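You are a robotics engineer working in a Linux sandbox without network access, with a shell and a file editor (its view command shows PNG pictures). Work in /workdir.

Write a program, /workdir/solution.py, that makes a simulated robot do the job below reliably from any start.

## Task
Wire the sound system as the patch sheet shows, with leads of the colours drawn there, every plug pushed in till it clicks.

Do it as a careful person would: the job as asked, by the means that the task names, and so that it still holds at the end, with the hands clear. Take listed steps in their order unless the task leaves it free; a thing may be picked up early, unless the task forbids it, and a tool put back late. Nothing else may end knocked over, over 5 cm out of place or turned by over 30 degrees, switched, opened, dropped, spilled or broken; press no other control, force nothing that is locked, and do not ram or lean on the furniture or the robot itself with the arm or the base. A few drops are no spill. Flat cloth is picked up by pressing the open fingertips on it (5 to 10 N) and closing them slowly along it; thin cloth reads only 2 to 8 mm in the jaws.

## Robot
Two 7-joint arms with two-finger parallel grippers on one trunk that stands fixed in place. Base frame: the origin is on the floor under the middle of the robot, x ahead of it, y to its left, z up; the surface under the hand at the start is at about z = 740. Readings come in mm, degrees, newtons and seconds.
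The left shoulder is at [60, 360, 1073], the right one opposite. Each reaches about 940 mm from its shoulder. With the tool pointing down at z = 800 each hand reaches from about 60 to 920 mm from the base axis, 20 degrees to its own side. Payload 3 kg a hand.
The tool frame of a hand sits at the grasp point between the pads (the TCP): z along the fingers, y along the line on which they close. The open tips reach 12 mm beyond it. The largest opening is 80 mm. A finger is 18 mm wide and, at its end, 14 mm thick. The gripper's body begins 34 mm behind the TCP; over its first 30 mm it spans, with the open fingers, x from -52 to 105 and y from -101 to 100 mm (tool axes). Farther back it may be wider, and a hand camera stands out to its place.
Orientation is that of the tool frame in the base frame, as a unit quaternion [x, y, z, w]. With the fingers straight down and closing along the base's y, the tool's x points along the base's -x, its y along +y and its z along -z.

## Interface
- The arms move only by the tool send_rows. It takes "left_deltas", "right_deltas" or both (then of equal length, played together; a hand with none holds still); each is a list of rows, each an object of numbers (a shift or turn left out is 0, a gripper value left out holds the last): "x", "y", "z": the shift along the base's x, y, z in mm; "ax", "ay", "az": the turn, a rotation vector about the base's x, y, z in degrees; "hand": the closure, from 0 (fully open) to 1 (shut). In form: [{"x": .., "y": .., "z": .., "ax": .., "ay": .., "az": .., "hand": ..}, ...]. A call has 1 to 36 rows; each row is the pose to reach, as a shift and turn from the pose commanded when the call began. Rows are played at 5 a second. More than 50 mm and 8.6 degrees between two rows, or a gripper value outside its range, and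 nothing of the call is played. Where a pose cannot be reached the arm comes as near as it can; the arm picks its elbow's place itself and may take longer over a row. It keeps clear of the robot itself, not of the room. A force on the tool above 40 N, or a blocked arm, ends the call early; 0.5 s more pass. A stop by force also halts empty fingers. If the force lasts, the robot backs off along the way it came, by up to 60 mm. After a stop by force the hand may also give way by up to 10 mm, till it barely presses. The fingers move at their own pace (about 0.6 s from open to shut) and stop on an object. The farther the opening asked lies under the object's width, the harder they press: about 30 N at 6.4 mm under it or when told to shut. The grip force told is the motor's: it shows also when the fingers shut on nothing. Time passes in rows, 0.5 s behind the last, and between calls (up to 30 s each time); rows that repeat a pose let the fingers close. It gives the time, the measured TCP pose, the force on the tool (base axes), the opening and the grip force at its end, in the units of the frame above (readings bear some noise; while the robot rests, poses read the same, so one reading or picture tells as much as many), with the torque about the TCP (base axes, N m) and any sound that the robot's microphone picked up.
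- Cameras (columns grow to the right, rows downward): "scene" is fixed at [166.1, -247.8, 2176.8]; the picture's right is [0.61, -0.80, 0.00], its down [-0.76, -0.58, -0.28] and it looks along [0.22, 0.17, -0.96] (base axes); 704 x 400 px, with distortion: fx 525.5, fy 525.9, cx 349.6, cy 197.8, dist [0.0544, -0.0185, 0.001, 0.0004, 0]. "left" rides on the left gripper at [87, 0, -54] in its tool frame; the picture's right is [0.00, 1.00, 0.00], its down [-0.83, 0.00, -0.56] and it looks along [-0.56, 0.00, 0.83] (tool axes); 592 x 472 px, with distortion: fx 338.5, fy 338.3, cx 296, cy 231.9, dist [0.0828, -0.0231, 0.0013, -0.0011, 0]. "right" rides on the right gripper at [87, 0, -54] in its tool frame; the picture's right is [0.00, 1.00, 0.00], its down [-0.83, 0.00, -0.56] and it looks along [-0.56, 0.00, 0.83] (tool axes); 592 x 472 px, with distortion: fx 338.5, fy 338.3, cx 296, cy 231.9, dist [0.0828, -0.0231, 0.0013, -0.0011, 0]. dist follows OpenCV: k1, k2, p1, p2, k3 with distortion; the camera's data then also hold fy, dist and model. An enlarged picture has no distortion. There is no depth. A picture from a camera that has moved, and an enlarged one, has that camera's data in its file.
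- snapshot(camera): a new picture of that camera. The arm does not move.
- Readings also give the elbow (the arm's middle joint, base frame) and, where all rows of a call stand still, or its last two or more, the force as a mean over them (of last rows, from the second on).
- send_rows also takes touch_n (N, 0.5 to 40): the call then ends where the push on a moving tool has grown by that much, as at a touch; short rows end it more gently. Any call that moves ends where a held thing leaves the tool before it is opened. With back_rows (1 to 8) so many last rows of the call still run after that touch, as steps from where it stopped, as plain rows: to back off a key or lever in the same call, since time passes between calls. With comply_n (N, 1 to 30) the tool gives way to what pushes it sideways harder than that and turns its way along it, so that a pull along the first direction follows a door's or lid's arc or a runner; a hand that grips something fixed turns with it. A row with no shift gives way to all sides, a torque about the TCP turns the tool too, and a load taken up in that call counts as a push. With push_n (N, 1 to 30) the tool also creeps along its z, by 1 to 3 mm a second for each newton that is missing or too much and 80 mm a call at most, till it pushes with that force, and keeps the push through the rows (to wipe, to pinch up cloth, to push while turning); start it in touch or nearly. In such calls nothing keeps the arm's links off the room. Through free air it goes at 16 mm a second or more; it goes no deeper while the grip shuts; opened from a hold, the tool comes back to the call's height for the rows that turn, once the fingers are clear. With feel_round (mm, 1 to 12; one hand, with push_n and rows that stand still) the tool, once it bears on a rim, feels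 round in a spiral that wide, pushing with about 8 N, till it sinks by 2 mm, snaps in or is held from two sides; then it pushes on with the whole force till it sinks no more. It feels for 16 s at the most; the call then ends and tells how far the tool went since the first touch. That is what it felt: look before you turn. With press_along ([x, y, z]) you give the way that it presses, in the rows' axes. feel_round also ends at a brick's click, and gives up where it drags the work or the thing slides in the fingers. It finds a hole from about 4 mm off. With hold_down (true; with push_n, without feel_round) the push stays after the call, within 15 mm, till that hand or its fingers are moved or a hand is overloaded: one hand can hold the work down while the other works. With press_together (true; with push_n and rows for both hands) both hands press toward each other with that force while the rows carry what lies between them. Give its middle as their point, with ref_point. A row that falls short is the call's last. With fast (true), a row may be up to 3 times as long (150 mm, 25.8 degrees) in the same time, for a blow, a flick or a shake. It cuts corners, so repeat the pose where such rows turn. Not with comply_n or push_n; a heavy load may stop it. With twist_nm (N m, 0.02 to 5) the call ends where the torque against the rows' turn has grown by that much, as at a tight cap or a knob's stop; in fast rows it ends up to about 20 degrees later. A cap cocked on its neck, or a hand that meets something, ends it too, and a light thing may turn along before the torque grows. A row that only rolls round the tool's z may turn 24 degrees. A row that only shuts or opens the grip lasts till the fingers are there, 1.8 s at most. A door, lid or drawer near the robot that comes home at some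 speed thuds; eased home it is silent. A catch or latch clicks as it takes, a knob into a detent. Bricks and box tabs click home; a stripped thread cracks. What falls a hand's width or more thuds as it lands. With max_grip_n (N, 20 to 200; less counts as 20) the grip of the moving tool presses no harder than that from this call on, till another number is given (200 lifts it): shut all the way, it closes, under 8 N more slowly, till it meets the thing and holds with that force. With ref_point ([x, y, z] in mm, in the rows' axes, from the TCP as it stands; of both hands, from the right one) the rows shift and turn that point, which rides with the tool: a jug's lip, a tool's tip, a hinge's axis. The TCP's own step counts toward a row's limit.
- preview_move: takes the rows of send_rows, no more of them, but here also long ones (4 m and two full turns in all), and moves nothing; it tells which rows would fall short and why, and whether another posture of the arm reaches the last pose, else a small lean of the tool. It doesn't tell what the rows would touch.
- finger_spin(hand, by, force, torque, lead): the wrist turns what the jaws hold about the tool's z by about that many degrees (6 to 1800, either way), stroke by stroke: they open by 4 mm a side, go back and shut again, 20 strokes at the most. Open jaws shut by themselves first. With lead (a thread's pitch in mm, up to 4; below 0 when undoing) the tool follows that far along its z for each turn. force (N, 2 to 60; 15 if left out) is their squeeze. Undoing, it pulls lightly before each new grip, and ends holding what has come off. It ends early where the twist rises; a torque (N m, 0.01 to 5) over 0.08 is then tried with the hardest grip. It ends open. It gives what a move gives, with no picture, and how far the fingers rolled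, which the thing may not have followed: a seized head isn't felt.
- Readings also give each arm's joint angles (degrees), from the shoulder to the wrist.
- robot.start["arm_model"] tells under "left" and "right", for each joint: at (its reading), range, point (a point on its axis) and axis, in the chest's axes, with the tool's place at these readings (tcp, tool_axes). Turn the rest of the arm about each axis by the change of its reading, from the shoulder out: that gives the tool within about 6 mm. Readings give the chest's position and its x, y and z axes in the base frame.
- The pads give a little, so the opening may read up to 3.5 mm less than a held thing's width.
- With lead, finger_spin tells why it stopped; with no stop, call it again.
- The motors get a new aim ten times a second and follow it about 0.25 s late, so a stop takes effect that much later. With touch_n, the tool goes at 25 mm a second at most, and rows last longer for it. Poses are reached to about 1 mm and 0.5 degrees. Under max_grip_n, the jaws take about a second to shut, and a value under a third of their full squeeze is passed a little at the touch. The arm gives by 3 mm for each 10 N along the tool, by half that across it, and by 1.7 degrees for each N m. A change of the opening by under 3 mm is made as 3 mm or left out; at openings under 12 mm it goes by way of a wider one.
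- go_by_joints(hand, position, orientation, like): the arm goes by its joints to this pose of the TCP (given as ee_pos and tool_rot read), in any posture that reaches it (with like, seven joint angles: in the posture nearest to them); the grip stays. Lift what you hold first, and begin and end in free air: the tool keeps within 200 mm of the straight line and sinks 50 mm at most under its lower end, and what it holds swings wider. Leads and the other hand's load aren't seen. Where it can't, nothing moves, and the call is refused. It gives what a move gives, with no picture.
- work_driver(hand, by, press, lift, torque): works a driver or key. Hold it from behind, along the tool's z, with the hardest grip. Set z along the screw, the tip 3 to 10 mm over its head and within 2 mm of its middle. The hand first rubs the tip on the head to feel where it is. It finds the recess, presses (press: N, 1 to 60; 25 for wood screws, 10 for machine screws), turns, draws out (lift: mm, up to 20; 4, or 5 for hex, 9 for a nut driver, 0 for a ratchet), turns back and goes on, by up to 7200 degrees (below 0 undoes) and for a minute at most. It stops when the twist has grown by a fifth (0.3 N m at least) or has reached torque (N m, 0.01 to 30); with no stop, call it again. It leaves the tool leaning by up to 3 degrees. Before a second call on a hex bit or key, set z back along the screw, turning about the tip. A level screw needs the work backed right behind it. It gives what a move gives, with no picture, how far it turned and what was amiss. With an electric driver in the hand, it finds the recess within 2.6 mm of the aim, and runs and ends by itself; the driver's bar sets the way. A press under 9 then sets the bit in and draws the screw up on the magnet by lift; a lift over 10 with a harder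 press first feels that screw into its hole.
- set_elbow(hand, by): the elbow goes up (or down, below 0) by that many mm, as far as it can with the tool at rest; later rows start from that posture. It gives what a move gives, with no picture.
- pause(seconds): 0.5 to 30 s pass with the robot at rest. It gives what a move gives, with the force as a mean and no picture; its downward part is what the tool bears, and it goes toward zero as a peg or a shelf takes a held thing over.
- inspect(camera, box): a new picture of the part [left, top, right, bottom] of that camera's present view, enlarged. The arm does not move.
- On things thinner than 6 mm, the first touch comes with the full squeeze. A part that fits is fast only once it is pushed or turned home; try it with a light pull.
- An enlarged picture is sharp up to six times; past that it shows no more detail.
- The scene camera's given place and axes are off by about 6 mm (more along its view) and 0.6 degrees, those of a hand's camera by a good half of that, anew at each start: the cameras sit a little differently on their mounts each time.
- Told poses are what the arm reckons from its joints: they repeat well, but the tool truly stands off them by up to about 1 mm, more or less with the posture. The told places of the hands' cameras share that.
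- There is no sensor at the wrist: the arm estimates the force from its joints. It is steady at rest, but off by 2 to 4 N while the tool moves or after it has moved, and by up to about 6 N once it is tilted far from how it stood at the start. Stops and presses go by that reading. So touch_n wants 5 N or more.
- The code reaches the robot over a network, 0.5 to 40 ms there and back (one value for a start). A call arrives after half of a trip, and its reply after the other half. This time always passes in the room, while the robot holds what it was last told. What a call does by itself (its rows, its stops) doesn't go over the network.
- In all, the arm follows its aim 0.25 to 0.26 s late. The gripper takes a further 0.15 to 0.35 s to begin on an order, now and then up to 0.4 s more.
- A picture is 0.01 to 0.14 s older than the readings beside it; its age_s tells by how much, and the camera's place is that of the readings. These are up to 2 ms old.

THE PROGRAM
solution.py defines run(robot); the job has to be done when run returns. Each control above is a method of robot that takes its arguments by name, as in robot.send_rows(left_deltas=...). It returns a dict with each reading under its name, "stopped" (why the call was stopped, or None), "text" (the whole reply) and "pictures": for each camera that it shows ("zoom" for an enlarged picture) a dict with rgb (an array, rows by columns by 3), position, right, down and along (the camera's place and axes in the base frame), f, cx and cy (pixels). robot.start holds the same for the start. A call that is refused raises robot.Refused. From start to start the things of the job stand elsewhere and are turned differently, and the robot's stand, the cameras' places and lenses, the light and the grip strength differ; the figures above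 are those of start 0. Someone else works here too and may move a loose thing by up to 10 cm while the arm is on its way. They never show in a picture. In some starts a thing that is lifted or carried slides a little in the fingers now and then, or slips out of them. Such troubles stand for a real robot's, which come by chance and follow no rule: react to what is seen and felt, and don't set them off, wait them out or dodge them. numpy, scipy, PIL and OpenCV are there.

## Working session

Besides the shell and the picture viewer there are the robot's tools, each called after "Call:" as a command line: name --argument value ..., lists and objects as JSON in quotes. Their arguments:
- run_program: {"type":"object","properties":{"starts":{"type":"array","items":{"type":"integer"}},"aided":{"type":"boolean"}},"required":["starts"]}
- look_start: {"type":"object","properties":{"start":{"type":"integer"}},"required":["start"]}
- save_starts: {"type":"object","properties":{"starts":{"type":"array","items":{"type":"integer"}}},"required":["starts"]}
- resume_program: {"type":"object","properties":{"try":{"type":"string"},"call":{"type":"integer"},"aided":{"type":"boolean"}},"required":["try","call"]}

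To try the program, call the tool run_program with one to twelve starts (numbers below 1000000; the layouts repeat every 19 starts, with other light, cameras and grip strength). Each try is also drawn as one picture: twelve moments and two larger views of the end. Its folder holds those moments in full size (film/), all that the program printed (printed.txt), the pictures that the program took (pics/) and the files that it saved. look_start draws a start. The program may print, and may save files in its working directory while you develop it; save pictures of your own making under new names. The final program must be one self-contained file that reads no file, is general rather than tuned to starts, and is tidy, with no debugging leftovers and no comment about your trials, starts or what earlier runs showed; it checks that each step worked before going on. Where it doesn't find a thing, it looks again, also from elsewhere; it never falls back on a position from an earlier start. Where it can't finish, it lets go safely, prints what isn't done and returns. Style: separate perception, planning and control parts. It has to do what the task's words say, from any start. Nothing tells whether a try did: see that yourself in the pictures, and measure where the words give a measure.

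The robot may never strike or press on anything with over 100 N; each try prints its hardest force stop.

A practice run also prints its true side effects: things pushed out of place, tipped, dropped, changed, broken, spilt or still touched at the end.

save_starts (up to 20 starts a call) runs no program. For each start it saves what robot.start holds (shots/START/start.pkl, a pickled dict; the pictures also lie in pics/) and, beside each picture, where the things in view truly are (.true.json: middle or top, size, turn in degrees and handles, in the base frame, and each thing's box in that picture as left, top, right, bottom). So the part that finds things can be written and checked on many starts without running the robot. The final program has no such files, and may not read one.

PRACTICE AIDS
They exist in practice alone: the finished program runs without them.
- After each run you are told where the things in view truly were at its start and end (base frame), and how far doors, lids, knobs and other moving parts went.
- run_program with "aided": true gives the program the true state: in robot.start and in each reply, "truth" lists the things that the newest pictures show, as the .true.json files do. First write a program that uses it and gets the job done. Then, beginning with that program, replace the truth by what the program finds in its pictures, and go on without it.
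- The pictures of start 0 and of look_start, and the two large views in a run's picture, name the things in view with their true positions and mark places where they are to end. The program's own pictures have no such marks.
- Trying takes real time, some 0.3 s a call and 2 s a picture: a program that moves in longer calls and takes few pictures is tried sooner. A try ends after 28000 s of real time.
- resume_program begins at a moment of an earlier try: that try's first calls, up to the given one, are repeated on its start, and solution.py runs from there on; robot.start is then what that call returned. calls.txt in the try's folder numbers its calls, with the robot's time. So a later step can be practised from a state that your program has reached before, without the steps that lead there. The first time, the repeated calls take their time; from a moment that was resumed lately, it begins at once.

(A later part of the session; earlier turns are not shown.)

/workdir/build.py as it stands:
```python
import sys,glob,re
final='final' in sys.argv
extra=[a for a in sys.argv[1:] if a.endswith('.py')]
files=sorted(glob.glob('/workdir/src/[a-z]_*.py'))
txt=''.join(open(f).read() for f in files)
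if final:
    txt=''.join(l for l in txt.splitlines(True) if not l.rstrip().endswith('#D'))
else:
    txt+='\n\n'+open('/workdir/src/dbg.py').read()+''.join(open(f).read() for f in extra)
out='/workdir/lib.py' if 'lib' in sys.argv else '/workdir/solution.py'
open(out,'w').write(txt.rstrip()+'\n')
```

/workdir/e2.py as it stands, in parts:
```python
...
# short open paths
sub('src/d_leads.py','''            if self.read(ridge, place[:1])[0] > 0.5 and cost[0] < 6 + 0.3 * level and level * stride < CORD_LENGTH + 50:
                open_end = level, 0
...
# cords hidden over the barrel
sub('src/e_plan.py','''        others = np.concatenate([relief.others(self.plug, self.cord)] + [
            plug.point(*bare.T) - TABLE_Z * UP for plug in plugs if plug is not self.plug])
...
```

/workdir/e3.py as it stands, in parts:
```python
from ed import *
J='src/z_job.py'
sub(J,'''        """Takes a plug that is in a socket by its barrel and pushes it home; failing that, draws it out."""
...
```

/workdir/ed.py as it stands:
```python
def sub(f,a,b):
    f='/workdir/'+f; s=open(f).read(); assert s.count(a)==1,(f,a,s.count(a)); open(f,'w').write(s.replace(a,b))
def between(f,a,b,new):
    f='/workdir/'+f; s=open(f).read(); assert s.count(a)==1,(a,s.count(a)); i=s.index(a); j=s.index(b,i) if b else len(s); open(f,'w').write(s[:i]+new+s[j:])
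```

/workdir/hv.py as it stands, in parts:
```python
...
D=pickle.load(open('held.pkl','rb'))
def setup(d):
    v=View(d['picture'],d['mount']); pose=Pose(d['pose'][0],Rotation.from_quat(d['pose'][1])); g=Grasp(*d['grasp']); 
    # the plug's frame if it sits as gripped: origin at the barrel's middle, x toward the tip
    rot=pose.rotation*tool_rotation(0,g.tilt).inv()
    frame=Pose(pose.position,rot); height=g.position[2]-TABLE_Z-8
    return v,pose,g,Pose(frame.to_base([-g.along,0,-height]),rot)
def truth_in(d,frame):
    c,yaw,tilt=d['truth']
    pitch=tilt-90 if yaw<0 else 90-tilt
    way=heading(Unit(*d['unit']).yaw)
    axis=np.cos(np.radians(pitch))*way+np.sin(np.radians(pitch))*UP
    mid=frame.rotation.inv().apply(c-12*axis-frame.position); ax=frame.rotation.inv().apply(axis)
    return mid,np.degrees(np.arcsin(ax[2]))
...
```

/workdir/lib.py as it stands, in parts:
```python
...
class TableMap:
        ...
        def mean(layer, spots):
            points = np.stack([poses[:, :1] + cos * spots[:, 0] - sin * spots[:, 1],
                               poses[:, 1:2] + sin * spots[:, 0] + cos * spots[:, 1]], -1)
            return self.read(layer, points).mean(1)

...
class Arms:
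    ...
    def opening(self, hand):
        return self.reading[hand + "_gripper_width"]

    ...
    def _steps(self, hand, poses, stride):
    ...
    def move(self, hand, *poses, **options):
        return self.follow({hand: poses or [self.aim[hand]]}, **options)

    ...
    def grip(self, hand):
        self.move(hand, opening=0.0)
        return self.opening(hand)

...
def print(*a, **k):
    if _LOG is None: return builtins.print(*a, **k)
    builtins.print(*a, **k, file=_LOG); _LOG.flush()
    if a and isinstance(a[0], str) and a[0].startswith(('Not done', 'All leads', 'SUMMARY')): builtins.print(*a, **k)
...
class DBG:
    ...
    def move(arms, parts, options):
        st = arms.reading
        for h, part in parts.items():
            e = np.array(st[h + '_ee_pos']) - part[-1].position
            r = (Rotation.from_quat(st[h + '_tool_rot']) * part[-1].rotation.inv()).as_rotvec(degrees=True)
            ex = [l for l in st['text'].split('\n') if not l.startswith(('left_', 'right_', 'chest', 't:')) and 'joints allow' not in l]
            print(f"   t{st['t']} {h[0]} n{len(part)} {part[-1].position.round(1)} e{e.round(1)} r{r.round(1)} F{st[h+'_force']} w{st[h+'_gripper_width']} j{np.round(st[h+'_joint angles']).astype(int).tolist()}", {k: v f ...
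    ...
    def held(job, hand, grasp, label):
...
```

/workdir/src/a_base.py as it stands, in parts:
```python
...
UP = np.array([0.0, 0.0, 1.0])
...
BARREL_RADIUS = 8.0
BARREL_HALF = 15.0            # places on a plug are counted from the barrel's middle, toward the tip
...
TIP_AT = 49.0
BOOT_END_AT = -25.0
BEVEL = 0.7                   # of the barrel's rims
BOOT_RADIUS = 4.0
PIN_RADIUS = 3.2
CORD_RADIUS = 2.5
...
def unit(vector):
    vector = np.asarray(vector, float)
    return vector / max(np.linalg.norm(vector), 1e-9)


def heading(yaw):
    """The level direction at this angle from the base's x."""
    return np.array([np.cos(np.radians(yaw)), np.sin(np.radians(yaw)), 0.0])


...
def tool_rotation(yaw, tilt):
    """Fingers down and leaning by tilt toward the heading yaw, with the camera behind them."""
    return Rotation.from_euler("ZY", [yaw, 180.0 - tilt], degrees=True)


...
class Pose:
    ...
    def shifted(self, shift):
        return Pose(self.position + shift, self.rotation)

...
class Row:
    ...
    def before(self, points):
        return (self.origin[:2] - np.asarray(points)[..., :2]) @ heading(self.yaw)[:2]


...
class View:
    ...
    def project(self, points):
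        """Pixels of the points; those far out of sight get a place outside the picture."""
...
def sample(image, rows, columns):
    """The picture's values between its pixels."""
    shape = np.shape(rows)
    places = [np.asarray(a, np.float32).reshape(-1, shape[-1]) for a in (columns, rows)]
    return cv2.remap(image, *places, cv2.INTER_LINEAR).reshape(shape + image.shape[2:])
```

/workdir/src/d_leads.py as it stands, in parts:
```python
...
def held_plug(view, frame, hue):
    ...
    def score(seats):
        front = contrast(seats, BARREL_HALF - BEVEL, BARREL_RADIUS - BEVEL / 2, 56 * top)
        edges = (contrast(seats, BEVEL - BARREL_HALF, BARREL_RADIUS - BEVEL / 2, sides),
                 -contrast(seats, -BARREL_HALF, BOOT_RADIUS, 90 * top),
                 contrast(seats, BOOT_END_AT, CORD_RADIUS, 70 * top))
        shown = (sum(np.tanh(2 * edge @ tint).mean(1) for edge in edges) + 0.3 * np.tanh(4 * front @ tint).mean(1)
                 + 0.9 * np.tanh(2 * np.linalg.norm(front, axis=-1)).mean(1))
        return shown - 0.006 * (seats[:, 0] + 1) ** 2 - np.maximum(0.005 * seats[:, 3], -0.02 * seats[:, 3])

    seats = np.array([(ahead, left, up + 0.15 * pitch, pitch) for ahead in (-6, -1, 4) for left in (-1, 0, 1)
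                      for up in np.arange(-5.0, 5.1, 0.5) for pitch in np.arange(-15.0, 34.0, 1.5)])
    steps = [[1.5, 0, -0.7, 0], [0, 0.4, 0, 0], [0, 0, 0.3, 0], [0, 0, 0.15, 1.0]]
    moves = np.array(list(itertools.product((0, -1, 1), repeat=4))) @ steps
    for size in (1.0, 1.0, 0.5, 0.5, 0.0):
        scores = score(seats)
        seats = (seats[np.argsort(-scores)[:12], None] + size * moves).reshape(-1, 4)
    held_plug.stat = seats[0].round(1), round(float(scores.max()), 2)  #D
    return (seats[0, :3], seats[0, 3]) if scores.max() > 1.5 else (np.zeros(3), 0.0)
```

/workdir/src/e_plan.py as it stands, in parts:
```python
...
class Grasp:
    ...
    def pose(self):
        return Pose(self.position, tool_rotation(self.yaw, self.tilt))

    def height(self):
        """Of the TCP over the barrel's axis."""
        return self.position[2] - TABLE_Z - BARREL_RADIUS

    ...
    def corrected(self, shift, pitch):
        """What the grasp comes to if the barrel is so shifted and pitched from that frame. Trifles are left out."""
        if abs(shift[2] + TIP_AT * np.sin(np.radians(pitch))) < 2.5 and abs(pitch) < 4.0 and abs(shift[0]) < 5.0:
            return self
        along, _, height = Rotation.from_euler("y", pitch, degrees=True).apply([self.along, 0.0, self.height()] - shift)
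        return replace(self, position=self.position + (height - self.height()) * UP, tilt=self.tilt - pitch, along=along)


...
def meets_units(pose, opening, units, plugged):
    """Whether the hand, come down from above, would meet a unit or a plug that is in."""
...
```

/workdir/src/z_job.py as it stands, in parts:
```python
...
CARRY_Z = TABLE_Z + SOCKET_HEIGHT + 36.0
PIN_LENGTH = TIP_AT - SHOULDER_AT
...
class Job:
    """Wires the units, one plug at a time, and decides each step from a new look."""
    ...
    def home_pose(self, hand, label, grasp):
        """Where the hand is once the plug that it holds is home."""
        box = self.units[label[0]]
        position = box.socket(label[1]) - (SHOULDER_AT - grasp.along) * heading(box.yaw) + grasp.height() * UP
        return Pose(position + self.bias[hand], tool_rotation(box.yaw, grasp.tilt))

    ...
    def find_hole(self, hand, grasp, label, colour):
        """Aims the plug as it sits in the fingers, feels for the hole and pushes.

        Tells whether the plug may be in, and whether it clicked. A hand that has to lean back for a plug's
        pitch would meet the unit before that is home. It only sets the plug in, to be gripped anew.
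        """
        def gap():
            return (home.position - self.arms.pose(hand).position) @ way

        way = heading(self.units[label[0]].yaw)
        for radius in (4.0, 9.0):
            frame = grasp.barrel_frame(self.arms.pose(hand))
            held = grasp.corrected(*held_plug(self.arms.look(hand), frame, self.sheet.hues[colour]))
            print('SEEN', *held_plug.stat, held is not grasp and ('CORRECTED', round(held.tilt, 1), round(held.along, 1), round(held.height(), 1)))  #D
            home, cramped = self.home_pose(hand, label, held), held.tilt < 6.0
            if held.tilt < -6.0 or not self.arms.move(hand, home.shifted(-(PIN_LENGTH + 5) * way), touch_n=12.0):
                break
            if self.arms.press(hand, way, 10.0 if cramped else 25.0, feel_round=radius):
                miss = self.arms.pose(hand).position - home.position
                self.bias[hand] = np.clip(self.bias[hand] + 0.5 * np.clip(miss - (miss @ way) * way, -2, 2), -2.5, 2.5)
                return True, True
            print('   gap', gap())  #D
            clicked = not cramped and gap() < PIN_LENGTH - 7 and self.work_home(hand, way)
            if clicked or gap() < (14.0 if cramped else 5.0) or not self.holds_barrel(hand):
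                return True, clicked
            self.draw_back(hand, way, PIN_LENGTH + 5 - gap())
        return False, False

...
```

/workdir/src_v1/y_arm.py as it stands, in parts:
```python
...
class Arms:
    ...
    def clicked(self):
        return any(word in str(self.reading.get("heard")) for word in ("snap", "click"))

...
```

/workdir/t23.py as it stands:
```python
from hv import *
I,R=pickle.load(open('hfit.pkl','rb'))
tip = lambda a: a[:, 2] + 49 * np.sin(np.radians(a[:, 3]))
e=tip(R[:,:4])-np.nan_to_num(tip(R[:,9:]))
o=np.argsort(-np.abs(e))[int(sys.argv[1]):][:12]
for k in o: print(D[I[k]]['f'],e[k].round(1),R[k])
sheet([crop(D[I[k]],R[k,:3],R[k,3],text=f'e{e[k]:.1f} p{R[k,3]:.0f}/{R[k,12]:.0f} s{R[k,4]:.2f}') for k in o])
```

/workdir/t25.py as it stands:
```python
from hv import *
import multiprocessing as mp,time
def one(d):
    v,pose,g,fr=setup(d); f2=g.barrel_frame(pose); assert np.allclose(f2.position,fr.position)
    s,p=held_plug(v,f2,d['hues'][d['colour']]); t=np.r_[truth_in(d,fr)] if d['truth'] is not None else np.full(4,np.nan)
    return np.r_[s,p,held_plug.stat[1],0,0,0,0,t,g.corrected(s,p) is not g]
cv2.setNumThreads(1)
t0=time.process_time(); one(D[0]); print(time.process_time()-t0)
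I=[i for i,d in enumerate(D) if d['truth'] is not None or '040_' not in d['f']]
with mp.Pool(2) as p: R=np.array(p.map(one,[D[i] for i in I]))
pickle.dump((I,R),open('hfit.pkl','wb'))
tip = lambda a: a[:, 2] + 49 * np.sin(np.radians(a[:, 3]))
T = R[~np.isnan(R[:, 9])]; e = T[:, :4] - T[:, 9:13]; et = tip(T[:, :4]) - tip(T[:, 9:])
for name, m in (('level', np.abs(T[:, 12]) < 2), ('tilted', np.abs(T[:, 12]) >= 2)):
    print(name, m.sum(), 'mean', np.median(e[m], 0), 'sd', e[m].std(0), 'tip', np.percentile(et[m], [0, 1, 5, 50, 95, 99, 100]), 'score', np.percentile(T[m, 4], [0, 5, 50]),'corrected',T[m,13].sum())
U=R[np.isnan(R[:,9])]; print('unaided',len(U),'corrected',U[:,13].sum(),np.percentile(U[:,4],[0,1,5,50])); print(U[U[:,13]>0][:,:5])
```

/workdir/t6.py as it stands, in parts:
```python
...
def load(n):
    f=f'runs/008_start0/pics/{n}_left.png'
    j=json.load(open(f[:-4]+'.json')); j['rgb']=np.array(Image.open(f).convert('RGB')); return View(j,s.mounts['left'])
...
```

```bash
cd /workdir && sed -i 's/tip(R\[:,9:\])/tip(R[:,9:13])/; s/^o=np.argsort(-np.abs(e))/e=np.where(np.isnan(R[:,9])\&(len(sys.argv)>2),0,e); o=np.argsort(-np.abs(e))/' t23.py && python3 t23.py 0 truth | head -6 && python3 mkexp.py 040_start32 6
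```

```text
runs/040_start19/d014_held.pkl 7.0 [-3.25 -2.    3.42  2.5   2.05  0.    0.    0.    0.   -0.06 -0.62  0.03 -1.71  1.  ]
runs/012_start15/d029_held.pkl 6.1 [-2.25  1.    1.43  3.5   2.32  0.    0.    0.    0.   -0.63  0.64  2.74 -5.17  1.  ]
runs/040_start25/d259_held.pkl -5.1 [-1.75 -0.8   1.75 -4.    3.47  0.    0.    0.    0.   -1.16  0.25 -0.04  4.06  1.  ]
runs/040_start34/d032_held.pkl 4.9 [-3.25 -0.4   1.8   3.    2.49  0.    0.    0.    0.   -0.46  0.04  2.94 -4.05  1.  ]
runs/010_start14/d023_held.pkl 3.9 [-3.25  0.4   0.77  3.5   3.62  0.    0.    0.    0.   -2.59 -0.27  2.43 -3.05  1.  ]
runs/011_start14/d025_held.pkl 3.9 [-3.    1.   -0.5   4.    3.61  0.    0.    0.    0.   -1.97 -0.19  2.43 -4.05  1.  ]
call 75
```

View /workdir/v/m.png

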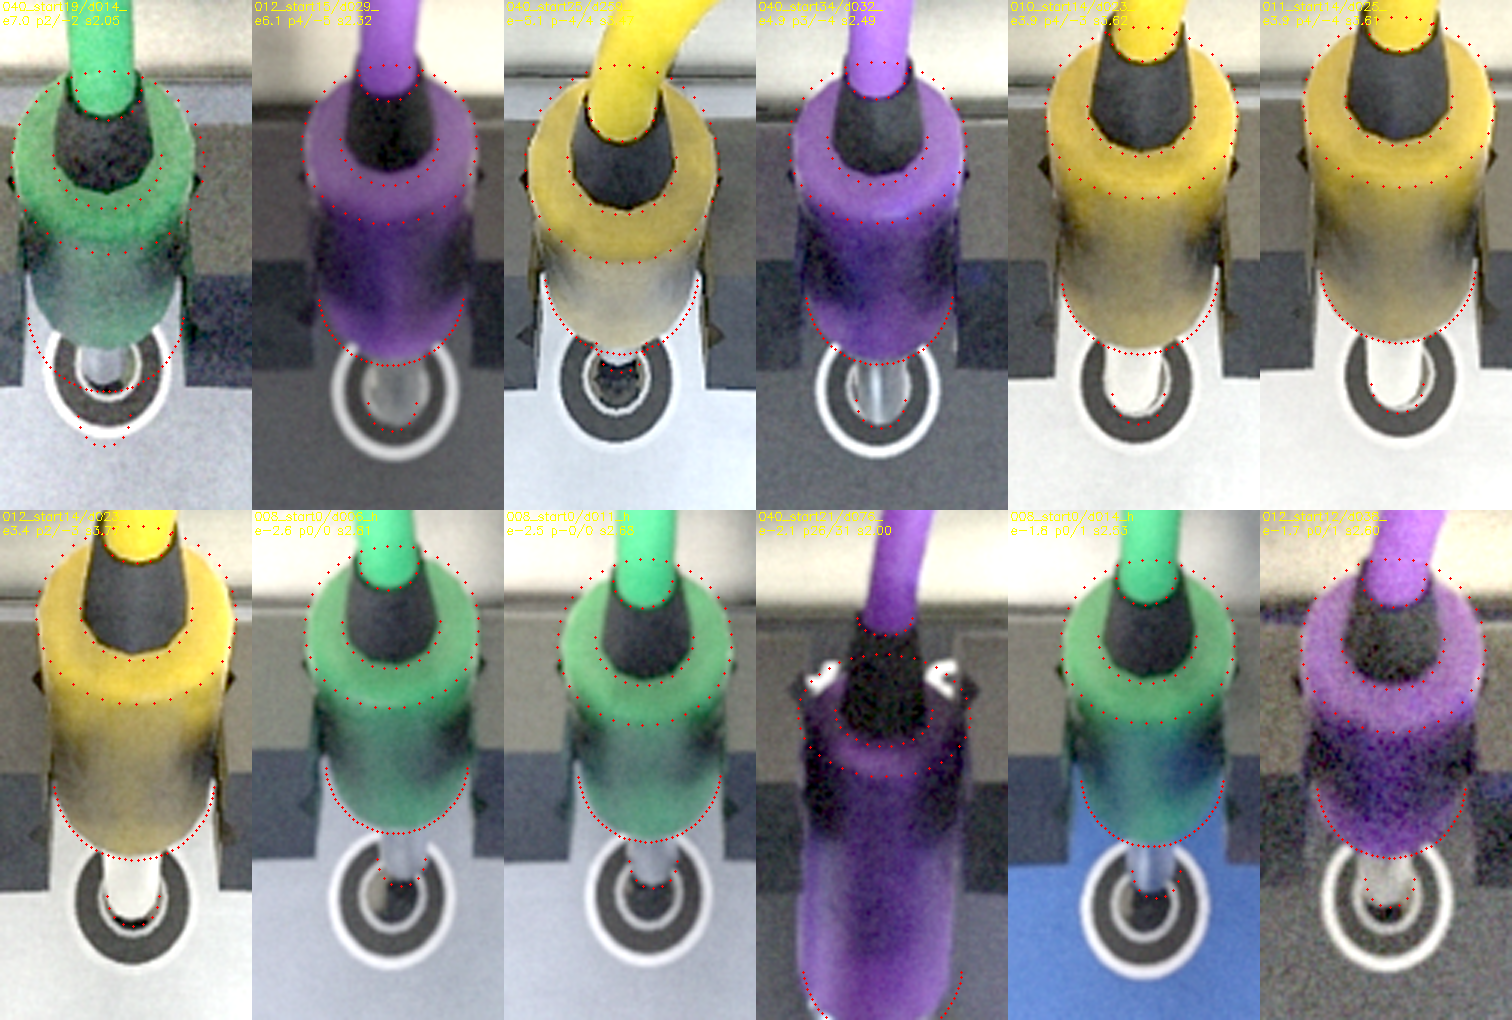

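```bash
cd /workdir && cat > t26.py <<'E'
from hv import *
I,R=pickle.load(open('hfit.pkl','rb'))
top,sides=np.linspace(-1,1,9),np.r_[90:141:10,-90:-141:-10]
acc={}
for k in range(0,len(I),6):
    d=D[I[k]]; view,pose,g,frame=setup(d); seats=R[k:k+1,:4]
    tone = np.log(cv2.GaussianBlur(view.rgb.astype(np.float32), (0, 0), 1.0) + 4.0)
    tint = cv2.cvtColor(np.float32([[[d['hues'][d['colour']], 1, 1]]]), cv2.COLOR_HSV2RGB)[0, 0]; tint = unit(tint - tint.mean())
    def contrast(along, radius, angles):
        left, up = ((radius + np.array([[-0.5], [0.5]])) * f(np.radians(angles)) for f in (np.sin, np.cos))
        cos, sin = (f(np.radians(seats[:, 3, None, None])) for f in (np.cos, np.sin))
        circle = np.stack(np.broadcast_arrays(along * cos - up * sin, left, along * sin + up * cos), -1)
        pixels = view.project(frame.position + (seats[:, None, None, :3] + circle) @ frame.rotation.as_matrix().T)
        tones = sample(tone, pixels[..., 1], pixels[..., 0]); return tones[:, 0] - tones[:, 1]
    for name,xs,rs,f in (('boot',np.arange(-18,-13.9,.5),np.arange(3,5.1,.25),lambda x,r:np.tanh(-2*contrast(x,r,90*top)@tint).mean()),
        ('bootdark',np.arange(-18,-13.9,.5),np.arange(3,5.1,.25),lambda x,r:np.tanh(-2*contrast(x,r,90*top).max(-1)).mean()),
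        ('rear',np.arange(-16,-11.9,.5),np.arange(7,8.6,.25),lambda x,r:np.tanh(2*contrast(x,r,sides)@tint).mean()),
        ('cord',np.arange(-27,-22.9,.5),np.arange(1.75,3.3,.25),lambda x,r:np.tanh(2*contrast(x,r,70*top)@tint).mean())):
        acc.setdefault(name,[xs,rs,[]])[2].append([[f(x,r) for r in rs] for x in xs])
for n,(xs,rs,a) in acc.items():
    print(n,rs); print(np.c_[xs,np.mean(a,0)])
E
python3 t26.py
```

```text
boot [3.   3.25 3.5  3.75 4.   4.25 4.5  4.75 5.  ]
[[-18.     0.08   0.15   0.23   0.31   0.38   0.45   0.49   0.49   0.43]
 [-17.5    0.07   0.15   0.24   0.35   0.45   0.53   0.54   0.49   0.41]
 [-17.     0.07   0.15   0.27   0.41   0.54   0.6    0.56   0.47   0.35]
 [-16.5    0.07   0.17   0.33   0.51   0.62   0.62   0.54   0.41   0.28]
 [-16.     0.09   0.23   0.44   0.6    0.65   0.61   0.49   0.34   0.24]
 [-15.5    0.13   0.33   0.54   0.65   0.65   0.56   0.41   0.27   0.21]
 [-15.     0.23   0.45   0.61   0.65   0.61   0.48   0.32   0.24   0.19]
 [-14.5    0.36   0.54   0.63   0.62   0.53   0.39   0.28   0.22   0.16]
 [-14.     0.46   0.58   0.61   0.56   0.44   0.33   0.25   0.18   0.12]]
bootdark [3.   3.25 3.5  3.75 4.   4.25 4.5  4.75 5.  ]
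[[-18.    -0.07  -0.04   0.05   0.14   0.23   0.3    0.37   0.44   0.5 ]
 [-17.5   -0.08  -0.05   0.02   0.12   0.23   0.37   0.52   0.61   0.59]
 [-17.    -0.08  -0.07  -0.     0.1    0.28   0.51   0.7    0.71   0.61]
 [-16.5   -0.09  -0.09  -0.04   0.12   0.41   0.7    0.82   0.75   0.58]
 [-16.    -0.1   -0.12  -0.05   0.23   0.63   0.84   0.86   0.75   0.49]
 [-15.5   -0.12  -0.14   0.02   0.47   0.8    0.89   0.86   0.68   0.33]
 [-15.    -0.15  -0.1    0.25   0.69   0.87   0.9    0.81   0.52   0.18]
 [-14.5   -0.13   0.09   0.5    0.79   0.89   0.86   0.67   0.35   0.11]
 [-14.     0.02   0.35   0.65   0.83   0.86   0.74   0.49   0.24   0.1 ]]
rear [7.   7.25 7.5  7.75 8.   8.25 8.5 ]
[[-16.     0.54   0.54   0.49   0.4    0.29   0.19   0.1 ]
 [-15.5    0.52   0.56   0.54   0.47   0.37   0.26   0.15]
 [-15.     0.46   0.55   0.58   0.54   0.45   0.34   0.22]
 [-14.5    0.37   0.51   0.57   0.58   0.52   0.42   0.3 ]
 [-14.     0.26   0.43   0.54   0.58   0.57   0.49   0.38]
 [-13.5    0.15   0.33   0.48   0.56   0.58   0.54   0.45]
 [-13.     0.07   0.23   0.39   0.51   0.57   0.56   0.51]
 [-12.5    0.02   0.15   0.3    0.44   0.53   0.56   0.53]
 [-12.    -0.01   0.1    0.23   0.36   0.47   0.53   0.54]]
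cord [1.75 2.   2.25 2.5  2.75 3.   3.25]
[[-27.     0.14   0.24   0.34   0.45   0.54   0.62   0.66]
 [-26.5    0.18   0.3    0.41   0.51   0.62   0.7    0.7 ]
 [-26.     0.26   0.38   0.47   0.6    0.72   0.75   0.69]
 [-25.5    0.35   0.44   0.57   0.72   0.78   0.76   0.63]
 [-25.     0.42   0.54   0.71   0.8    0.8    0.72   0.47]
 [-24.5    0.52   0.68   0.8    0.83   0.77   0.57   0.22]
 [-24.     0.65   0.78   0.83   0.8    0.64   0.33   0.02]
 [-23.5    0.75   0.81   0.79   0.67   0.42   0.13  -0.07]
 [-23.     0.79   0.78   0.67   0.46   0.23   0.01  -0.11]]
```

```bash
cd /workdir && python3 - <<'E'
from ed import *
between('src/d_leads.py','        front = contrast(seats','        return shown -','''        front = contrast(seats, BARREL_HALF - BEVEL, BARREL_RADIUS - BEVEL / 2, 56 * top)
        edges = (contrast(seats, BEVEL - BARREL_HALF, BARREL_RADIUS - BEVEL / 2, sides) @ tint,
                 -contrast(seats, -BARREL_HALF, BOOT_RADIUS, 90 * top).max(-1),
                 contrast(seats, BOOT_END_AT, CORD_RADIUS, 70 * top) @ tint, np.linalg.norm(front, axis=-1))
        shown = sum(np.tanh(2 * edge).mean(1) for edge in edges) + 0.3 * np.tanh(4 * front @ tint).mean(1)
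''')
sub('src/d_leads.py','for left in (-1, 0, 1)\n','for left in range(-2, 3)\n')
sub('src/a_base.py','BOOT_RADIUS = 4.0','BOOT_RADIUS = 4.2')
sub('hv.py',"pitch=tilt-90 if yaw<0 else 90-tilt","pitch=tilt-90")
E
python3 build.py lib; OMP_NUM_THREADS=1 OPENBLAS_NUM_THREADS=1 python3 t25.py | head -4; python3 t23.py 0 | cut -c1-150; python3 mkexp.py 040_start32 6
```

```text
0.18123888300000002
level 362 mean [-0.47  0.27  0.05  0.05] sd [1.29 1.15 0.56 0.43] tip [-2.61 -1.68 -1.05  0.07  0.84  1.24  1.51] score [2.12 3.06 3.45] corrected 1.0
tilted 96 mean [-0.67 -0.55  0.23 -0.16] sd [1.45 1.02 0.64 0.81] tip [-2.22 -1.33 -0.67 -0.01  1.08  1.37  1.72] score [2.32 2.89 3.25] corrected 91.0
unaided 1046 corrected 44.0 [1.76 2.66 2.91 3.35]
runs/016_start108/d043_held.pkl 16.9 [-2.5   1.4   0.15 20.    1.86  0.    0.    0.    0.     nan   nan   nan   nan  1.  ]
runs/017_start110/d033_held.pkl 12.7 [-4.75  1.2   7.12  6.5   3.32  0.    0.    0.    0.     nan   nan   nan   nan  1.  ]
runs/016_start113/d020_held.pkl 10.0 [4.   0.4  5.28 5.5  2.96 0.   0.   0.   0.    nan  nan  nan  nan 1.  ]
runs/038_start165/d041_held.pkl 6.9 [-3.25 -0.8   1.75  6.    3.16  0.    0.    0.    0.     nan   nan   nan   nan  1.  ]
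runs/017_start110/d195_held.pkl 5.7 [-1.    1.4   1.45  5.    3.29  0.    0.    0.    0.     nan   nan   nan   nan  1.  ]
runs/026_start129/d029_held.pkl 5.4 [-2.5   0.4   0.67  5.5   3.06  0.    0.    0.    0.     nan   nan   nan   nan  1.  ]
runs/019_start118/d115_held.pkl -4.9 [-5.25 -0.4   1.95 -8.    3.06  0.    0.    0.    0.     nan   nan   nan   nan  1.  ]
runs/025_start118/d017_held.pkl -4.6 [-3.25 -0.6   1.83 -7.5   3.22  0.    0.    0.    0.     nan   nan   nan   nan  1.  ]
runs/019_start110/d029_held.pkl 4.4 [-2.5   1.6   0.95  4.    3.29  0.    0.    0.    0.     nan   nan   nan   nan  1.  ]
runs/019_start118/d101_held.pkl -4.3 [-2.5  -0.4   2.12 -7.5   2.86  0.    0.    0.    0.     nan   nan   nan   nan  1.  ]
runs/039_start186/d029_held.pkl 4.3 [-3.   -0.4   1.7   3.    3.11  0.    0.    0.    0.     nan   nan   nan   nan  1.  ]
runs/016_start101/d038_held.pkl 4.2 [-2.5   0.2  -0.48  5.5   3.    0.    0.    0.    0.     nan   nan   nan   nan  1.  ]
call 75
```

View /workdir/v/m.png

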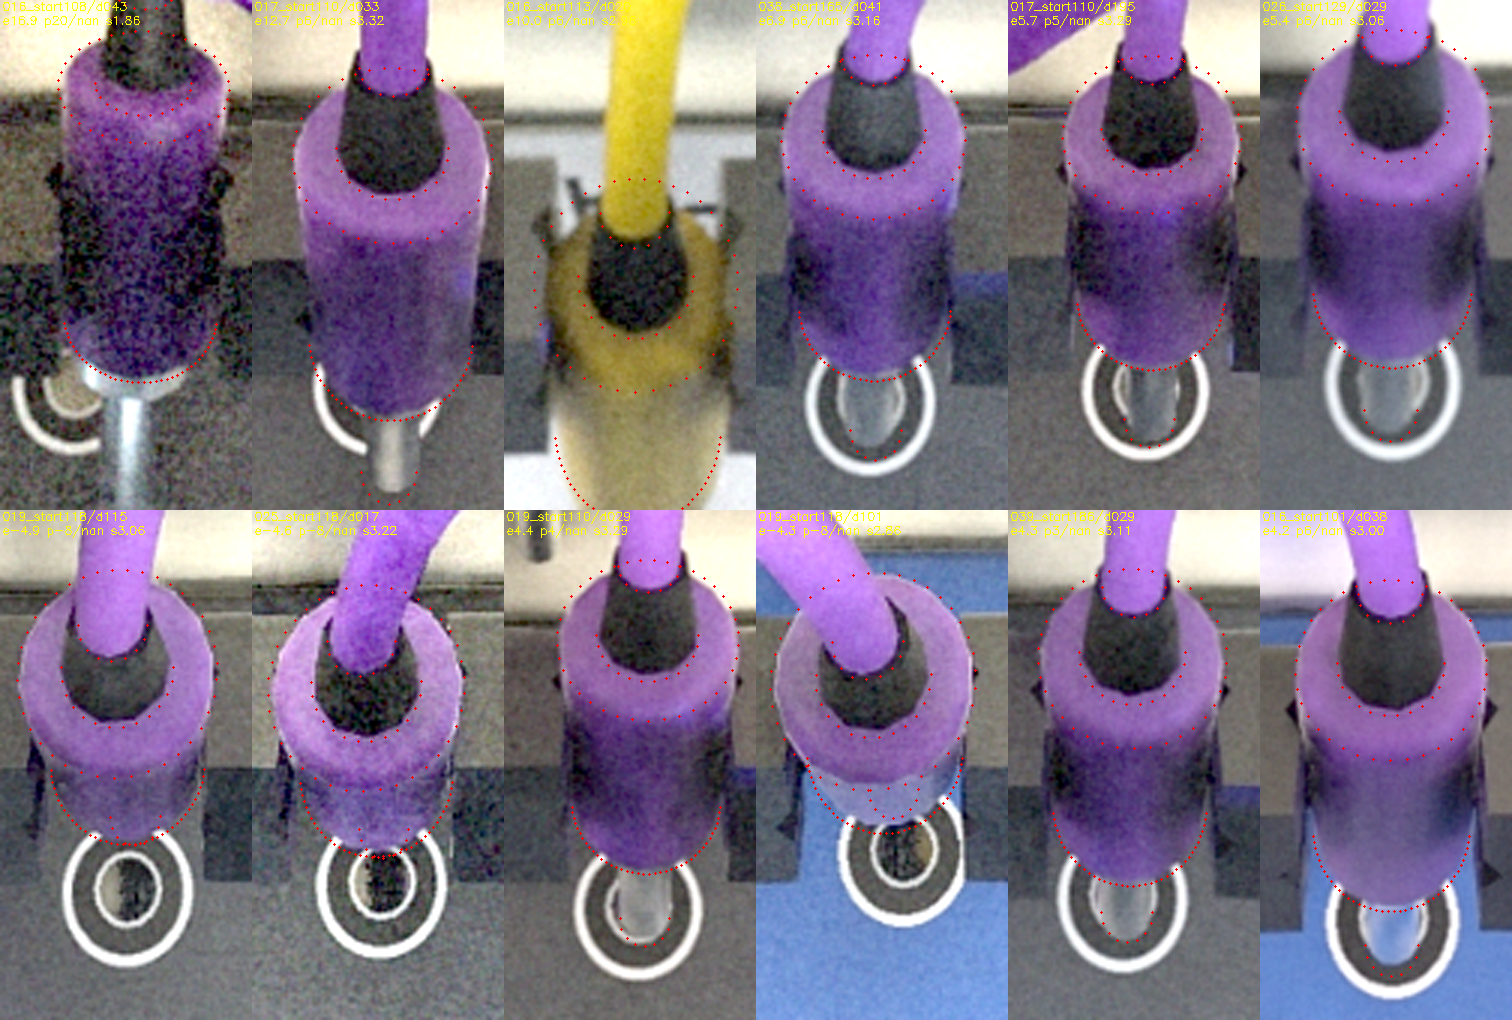

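Call:
resume_program --try "040_start32" --call 75 --aided true

```text
start 32: the program ran to its end; ended at 969 s after 395 calls; force stops 0; side effects: none; picture: runs/042_start32/film.png
truly, at the start (base frame, mm): jack lead middle [477.0, 344.0, 743.0]; jack plug middle [617.0, 371.0, 748.0], turned -93.0 degrees; jack plug middle [613.0, 303.0, 748.0], turned -93.0 degrees; jack lead middle [440.0, 168.0, 743.0]; jack plug middle [571.0, 224.0, 748.0], turned -81.0 degrees; jack plug middle [582.0, 157.0, 748.0], turned -81.0 degrees; jack lead middle [444.0, -29.0, 745.0]; jack plug middle [548.0, 69.0, 748.0], turned -60.0 degrees; jack plug middle [582.0, 8.0, 748.0], turned -62.0 degrees; jack lead middle [427.0, -23.0, 746.0]; jack plug middle [571.0, -69.0, 748.0], turned -119.0 degrees; jack plug middle [520.0, -120.0, 748.0], turned -121.0 degrees; jack lead middle [455.0, -232.0, 743.0]; jack plug middle [586.0, -179.0, 748.0], turned -82.0 degrees; jack plug middle [598.0, -246.0, 748.0], turned -82.0 degrees; jack lead middle [359.0, -248.0, 744.0]
truly, at the end (base frame, mm): jack lead middle [549.0, 237.0, 764.0]; jack plug middle [684.0, 300.0, 786.0], turned -90.0 degrees; jack plug middle [684.0, 178.0, 786.0], turned -90.0 degrees; jack lead middle [550.0, 189.0, 769.0]; jack plug middle [684.0, 255.0, 786.0], turned -90.0 degrees; jack plug middle [684.0, 133.0, 786.0], turned -90.0 degrees; jack lead middle [558.0, -52.0, 763.0]; jack plug middle [684.0, 43.0, 786.0], turned -90.0 degrees; jack plug middle [683.0, -170.0, 786.0], turned -90.0 degrees; jack lead middle [558.0, -29.0, 764.0]; jack plug middle [684.0, 87.0, 786.0], turned -90.0 degrees; jack plug middle [683.0, -125.0, 786.0], turned -90.0 degrees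; jack lead middle [585.0, -220.0, 773.0]; jack plug middle [684.0, -48.0, 786.0], turned -90.0 degrees; jack plug middle [676.0, -393.0, 787.0], turned -87.0 degrees; jack lead middle [583.0, -175.0, 774.0]
Not done []
SUMMARY {'STEP': 15, 'SCAN': 14, 'FETCH': 2, 'MISSED': 0, 'PUSH': 12, 'snap': 12, 'RESEAT': 1, 'SNAG': 0, 'TRACK': 0, 'pop': 0, 'thud': 0} real 1879
```

```bash
cd /workdir; grep -n "" runs/042_start32/log.txt | sed -n '/HELD/,/SCAN/p' | head -50 | cut -c1-260; grep "^SEEN" runs/042_start32/log.txt
```

```text
20:HELD 3 [-3.9  0.6  6.8] {'size': [16.0, 16.0, 74.0], 'yaw': -88.0, 'tilt': 106, 'foot_top_z': [773.0, 811.0]}
21:SEEN [-2.5 -0.6  3.2 16.5] 3.29 ('CORRECTED', np.float64(-4.5), np.float64(-4.5), np.float64(4.0))
22:   t178.2 l n3 [633.  132.9 790. ] e[ 0.1 -1.3 -0.4] r[-0.  -0.  -0.1] F[0.9, 0.1, -1.2] w14.7 j[13, 38, 8, 108, -6, 39, 24] {'touch_n': 12.0} 
23:   t183.0 l n4 [633.  132.9 790. ] e[23.3  0.1 -0.7] r[-0.5  0.3 -0.3] F[-0.1, 0.9, -0.5] w14.7 j[12, 41, 8, 102, -5, 42, 23] {'push_n': 10.0, 'feel_round': 4.0} ['the left tool went since the first touch: [7.8, 0.6, 0.2]', 'stopped in row 4 (left hand): it
24:   gap 11.715429357209102
25:PUSH (1, 1) True False [-8.3  0.3 -2.5] [0. 0. 0.]
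26:   t184.0 l n1 [656.3 133.  789.3] e[0.1 0.  0.1] r[ 0. -0.  0.] F[0.7, 0.8, -0.8] w24.6 j[12, 41, 8, 102, -5, 42, 23]  
27:   t187.0 l n7 [644.3 133.  849.3] e[-0.2  0.6 -0.5] r[0.  0.1 0.1] F[1.6, 0.0, -1.8] w24.6 j[12, 33, 10, 106, -4, 46, 23] {'touch_n': 7.0} 
28:   t193.5 l n15 [615.2 133.  995. ] e[-0.3 -0.  -0.4] r[0.  0.1 0.1] F[0.5, -0.1, 0.0] w49.8 j[11, 16, 11, 109, -1, 60, 22] {'touch_n': 7.0} 
29:   free (0, 0.07151282578706741)
30:   t194.9 l n4 [668.4  65.2 986.9] e[-0.3 -0.3 -0.9] r[ 0.   0.2 -0.1] F[1.5, -0.7, 0.1] w79.8 j[16, 45, 12, 62, 1, 95, 26]  
31:   top 0.92
32:   seat 1 [-9.   -0.99  0.  ] 1.67
33:SEATS {(1, 1): [-9.0, 0.0]}
34:   t197.0 l n2 [668.4  65.1 986.9] e[-0.3  0.1  0.1] r[0.1 0.2 0.1] F[2.0, -0.5, 0.5] w79.8 j[15, 45, 12, 62, 2, 95, 26]  
35:   top 0.95
36:   seat 1 [-9.5  -0.95  0.  ] 1.68
37:SEATS {(1, 1): [-9.5, -1.0]}
38:   t200.1 l n6 [658.1 131.8 872. ] e[0.8 0.1 0.4] r[-0.2  0.3  0.1] F[0.6, 0.2, 0.3] w24.6 j[17, 27, 4, 116, -13, 27, 31]  
39:   t200.8 l n1 [658.1 131.8 841.6] e[ 0.7 -0.4  0.9] r[-0.2  0.2  0. ] F[0.5, 0.3, 1.1] w24.6 j[17, 31, 3, 115, -14, 24, 32]  
40:   t203.9 l n13 [658.1 131.8 791.6] e[-0.3 -0.1 -0.1] r[-0.2  0.3  0. ] F[1.0, 1.0, -0.2] w24.6 j[19, 37, 2, 114, -15, 19, 34] {'touch_n': 9.0} 
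41:   t205.1 l n1 [658.1 131.8 791.6] e[-0.4  0.9 -0.2] r[-0.1  0.3  0.3] F[0.1, 3.4, -0.2] w15.0 j[19, 37, 2, 114, -15, 19, 34]  
42:   t206.4 l n4 [658.1 131.8 791.6] e[ 2.1  0.8 -0.8] r[0.1 0.9 0.3] F[-20.3, 5.7, 4.1] w14.7 j[18, 38, 2, 113, -15, 20, 33] {'push_n': 24.0} 
43:   t209.6 l n13 [667.7 130.5 789.2] e[5.  2.2 1.1] r[ 0.   0.1 -0.1] F[-22.9, 6.5, 4.3] w14.7 j[18, 39, 2, 110, -14, 21, 32] {'push_n': 24.0} ['heard: snap']
44:RESEAT (1, 1) -5.1393375026267005 False True [14.6  0.9 -1.2]
45:   t210.8 l n1 [672.7 132.7 790.3] e[-1.2  1.2  2.7] r[-0. -1. -0.] F[1.1, 1.2, -0.2] w24.9 j[18, 38, 2, 111, -15, 20, 33]  
46:   t213.8 l n7 [659.5 133.9 853. ] e[-0.   0.3  0.3] r[-0.  0.  0.] F[1.1, 0.1, 0.7] w24.9 j[18, 30, 3, 116, -14, 24, 32] {'touch_n': 7.0} 
47:   t220.2 l n15 [631.1 133.9 995. ] e[ 0.8  0.1 -0.9] r[-0.  0.  0.] F[0.7, 0.1, -0.7] w49.8 j[17, 11, 6, 119, -9, 39, 29] {'touch_n': 7.0} 
48:   free (0, 0.04760665073990822)
49:   t222.0 l n6 [668.4  65.2 986.9] e[ 0.2  0.3 -0.6] r[ 0.   0.1 -0.1] F[0.5, -1.0, -0.4] w79.8 j[17, 45, 10, 62, 3, 95, 25]  
50:   top 0.93
51:   seat 1 [ 2. -0.  0.] 1.62
52:SEATS {(1, 1): [2.5, -0.0]}
53:   t225.2 l n7 [ 531.2  251.4 1069.1] e[ 0.7  0.6 -0.4] r[-0.3 -0.  -0.2] F[-0.4, -0.3, -0.6] w79.8 j[5, 4, 6, 111, 4, 89, 10]  
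54:SCAN 7 0 [(1, 1)] [(694, 119, 0, 1.0), (605, 302, -4, 1.78), (609, 370, -4, 1.76), (588, 251, 36, 1.72)] -> [([0, 3], 2.7, 432), ([1, 2], 2.9, 420)] 20.0
69:HELD 9 [-3.5 -0.   0.2] {'size': [16.0, 16.0, 74.0], 'yaw': -90.0, 'tilt': 90, 'foot_top_z': [776.0, 796.0]}
70:SEEN [-2.5 -0.6 -0.4  0.5] 3.55 False
71:   t252.5 l n1 [635.  254.1 792.3] e[ 0.5 -0.  -0.1] r[-0.1  0.1 -0.1] F[0.6, 0.7, 0.3] w14.7 j[7, 31, 2, 126, -14, 11, 22] {'touch_n': 12.0} 
72:   t258.7 l n4 [635.  254.1 792.3] e[39.4  0.3  0.4] r[-0.3  3.3  0.2] F[-0.8, 1.1, 0.6] w14.7 j[4, 36, 5, 116, -11, 20, 18] {'push_n': 25.0, 'feel_round': 4.0} ['the left tool went since the first touch: [20.7, -0.4, 0.5]', 'heard: snap', 'stopped in row 4
73:PUSH (0, 2) True True [4.4 0.3 0.4] [-0.    0.13  0.2 ]
74:   t259.7 l n1 [674.4 254.4 792.7] e[ 0.1 -0.1  0.1] r[ 0.  -0.1  0. ] F[0.6, 0.5, 0.1] w24.9 j[4, 36, 5, 116, -11, 20, 18]  
75:   t262.7 l n7 [662.4 254.4 852.7] e[ 0.5  0.4 -0.2] r[-0.1 -0.1 -0. ] F[0.5, 0.5, -0.5] w24.9 j[3, 26, 6, 120, -10, 25, 17] {'touch_n': 7.0} 
76:   t269.0 l n15 [633.9 254.4 995. ] e[-0.  -0.  -0.7] r[ 0.  0. -0.] F[1.1, 0.5, -0.2] w49.8 j[2, 7, 9, 124, -4, 40, 14] {'touch_n': 7.0} 
77:   free (0, 0.04660915583372116)
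78:   t270.8 l n6 [ 531.3  310.8 1069.1] e[ 0.6  0.2 -0.3] r[-0.1  0.1 -0. ] F[1.1, -0.7, -1.6] w79.8 j[-2, 3, 7, 112, 2, 90, 5]  
79:SCAN 10 0 [] [(605, 302, -1, 1.68), (609, 370, -5, 1.64)] -> [([1, 0], 2.7, 420)] 20.0
94:HELD 12 [-4.4  0.4  0.2] {'size': [16.0, 16.0, 74.0], 'yaw': -90.0, 'tilt': 91, 'foot_top_z': [777.0, 795.0]}
95:SEEN [-3.  -0.6 -0.1  1. ] 3.34 False
96:   t302.1 l n1 [635.6 177.7 792.1] e[-0.2 -0.1 -0.3] r[ 0.  -0.  -0.2] F[1.5, 0.3, 0.6] w14.7 j[22, 33, -4, 122, -6, 13, 24] {'touch_n': 12.0} 
97:   t308.6 l n4 [635.6 177.7 792.1] e[39.1 -0.   0. ] r[ 0.6  3.4 -0.1] F[1.0, 0.7, -2.0] w15.0 j[19, 38, -2, 112, -4, 23, 21] {'push_n': 25.0, 'feel_round': 4.0} ['the left tool went since the first touch: [19.8, 0.0, 0.9]', 'heard: snap', 'stopped in row 4
SEEN [-2.5 -0.6  3.2 16.5] 3.29 ('CORRECTED', np.float64(-4.5), np.float64(-4.5), np.float64(4.0))
SEEN [-2.5 -0.6 -0.4  0.5] 3.55 False
SEEN [-3.  -0.6 -0.1  1. ] 3.34 False
SEEN [-2.5 -0.4  0.1  0.5] 3.46 False
SEEN [-1.  -0.6 -0.4  0.5] 3.83 False
SEEN [-1.  -0.6  0.4 -0.5] 3.89 False
SEEN [-3.8 -0.4  1.1 -3.5] 3.52 False
SEEN [-0.2 -0.6  0.4  0. ] 3.78 False
SEEN [-2.5 -0.6  0.5  0. ] 3.45 False
SEEN [ 1.  -0.6  1.1 -0.5] 3.19 False
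SEEN [-1.8 -0.8  0.4  0.5] 3.25 False
SEEN [-1.  -0.8  0.3  0. ] 3.54 False
```

```bash
cd /workdir && python3 - <<'E'
from ed import *
sub('src/z_job.py','''            home, cramped = self.home_pose(hand, label, held), held.tilt < 6.0
''','''            home = self.home_pose(hand, label, held)
            cramped = held is not grasp and meets_units(home, 2 * BARREL_RADIUS, self.units, {})
''')
sub('src/z_job.py','10.0 if cramped else 25.0','12.0 if cramped else 25.0')
sub('src/z_job.py','''        Tells whether the plug may be in, and whether it clicked. A hand that has to lean back for a plug's
        pitch would meet the unit before that is home. It only sets the plug in, to be gripped anew.
''','''        Tells whether the plug may be in, and whether it clicked. Where the hand would meet the unit before
        the plug is home, it only sets the plug in, to be gripped anew.
''')
sub('src/e_plan.py','''        return replace(self, position=self.position + (height - self.height()) * UP, tilt=self.tilt - pitch, along=along)
''','''        position = self.position + (height - self.height()) * UP
        return replace(self, position=position, tilt=self.tilt - pitch, along=along)
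''')
E
cat > t_fault.py <<'E'


_carry, _step = Job.carry, Job.step
def _capped(self, *a):
    if self.arms.reading["t"] > 1500: raise ValueError("time cap")
    return _step(self, *a)
Job.step = _capped
def _faulty(self, hand, grasp, home, way):
    if not hasattr(self, "fault"):
        self.fault = np.random.default_rng(int(abs(self.arms.robot.start["left_ee_pos"][0]) * 10) + int(self.arms.robot.start["pictures"]["left"]["rgb"].sum() % 1000))
    r = self.fault.random()
    if r < 0.10:
        free = grasp.pose().shifted(grasp.gate + 4 * UP)
        if grasp.gate.any():
            self.arms.move(hand, grasp.pose().shifted(4 * UP), free, stride=5.0, touch_n=12.0)
        back = max(TIP_AT + 26 - self.row.before(free.position), 0.0)
        lifted = free.shifted((CARRY_Z - free.position[2]) * UP - back * way)
        above = home.shifted((CARRY_Z - home.position[2]) * UP - (PIN_LENGTH + 22) * way)
        steps = self.arms._steps(hand, [lifted, above], 15.0)
        k = self.fault.integers(2, len(steps))
        self.arms.move(hand, *steps[:k], touch_n=12.0)
        self.arms.move(hand, opening=24.0, rest=2)
        self.arms.move(hand, opening=0.0)
        print("FAULT drop", k, len(steps), self.arms.pose(hand).position, self.arms.opening(hand))
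        return False
    if r < 0.45 and self.row.before(grasp.position) > 70:
        ahead, up, pitch = self.fault.uniform(-5, 5), self.fault.uniform(0.3, 3), self.fault.uniform(-7, 14)
        self.arms.move(hand, opening=24.0)
        self.arms.move(hand, Pose(grasp.position - ahead * heading(grasp.yaw) + up * UP, tool_rotation(grasp.yaw, grasp.tilt - pitch)), touch_n=12.0)
        self.arms.grip(hand)
        print("FAULT slide", round(ahead, 1), round(-up, 1), round(pitch, 1))
    return _carry(self, hand, grasp, home, way)
Job.carry = _faulty
E
python3 build.py t_fault.py && python3 -c "import solution" && awk 'length>120 && !/#D$/' src/[a-z]_*.py
```

```text
(no output)
```

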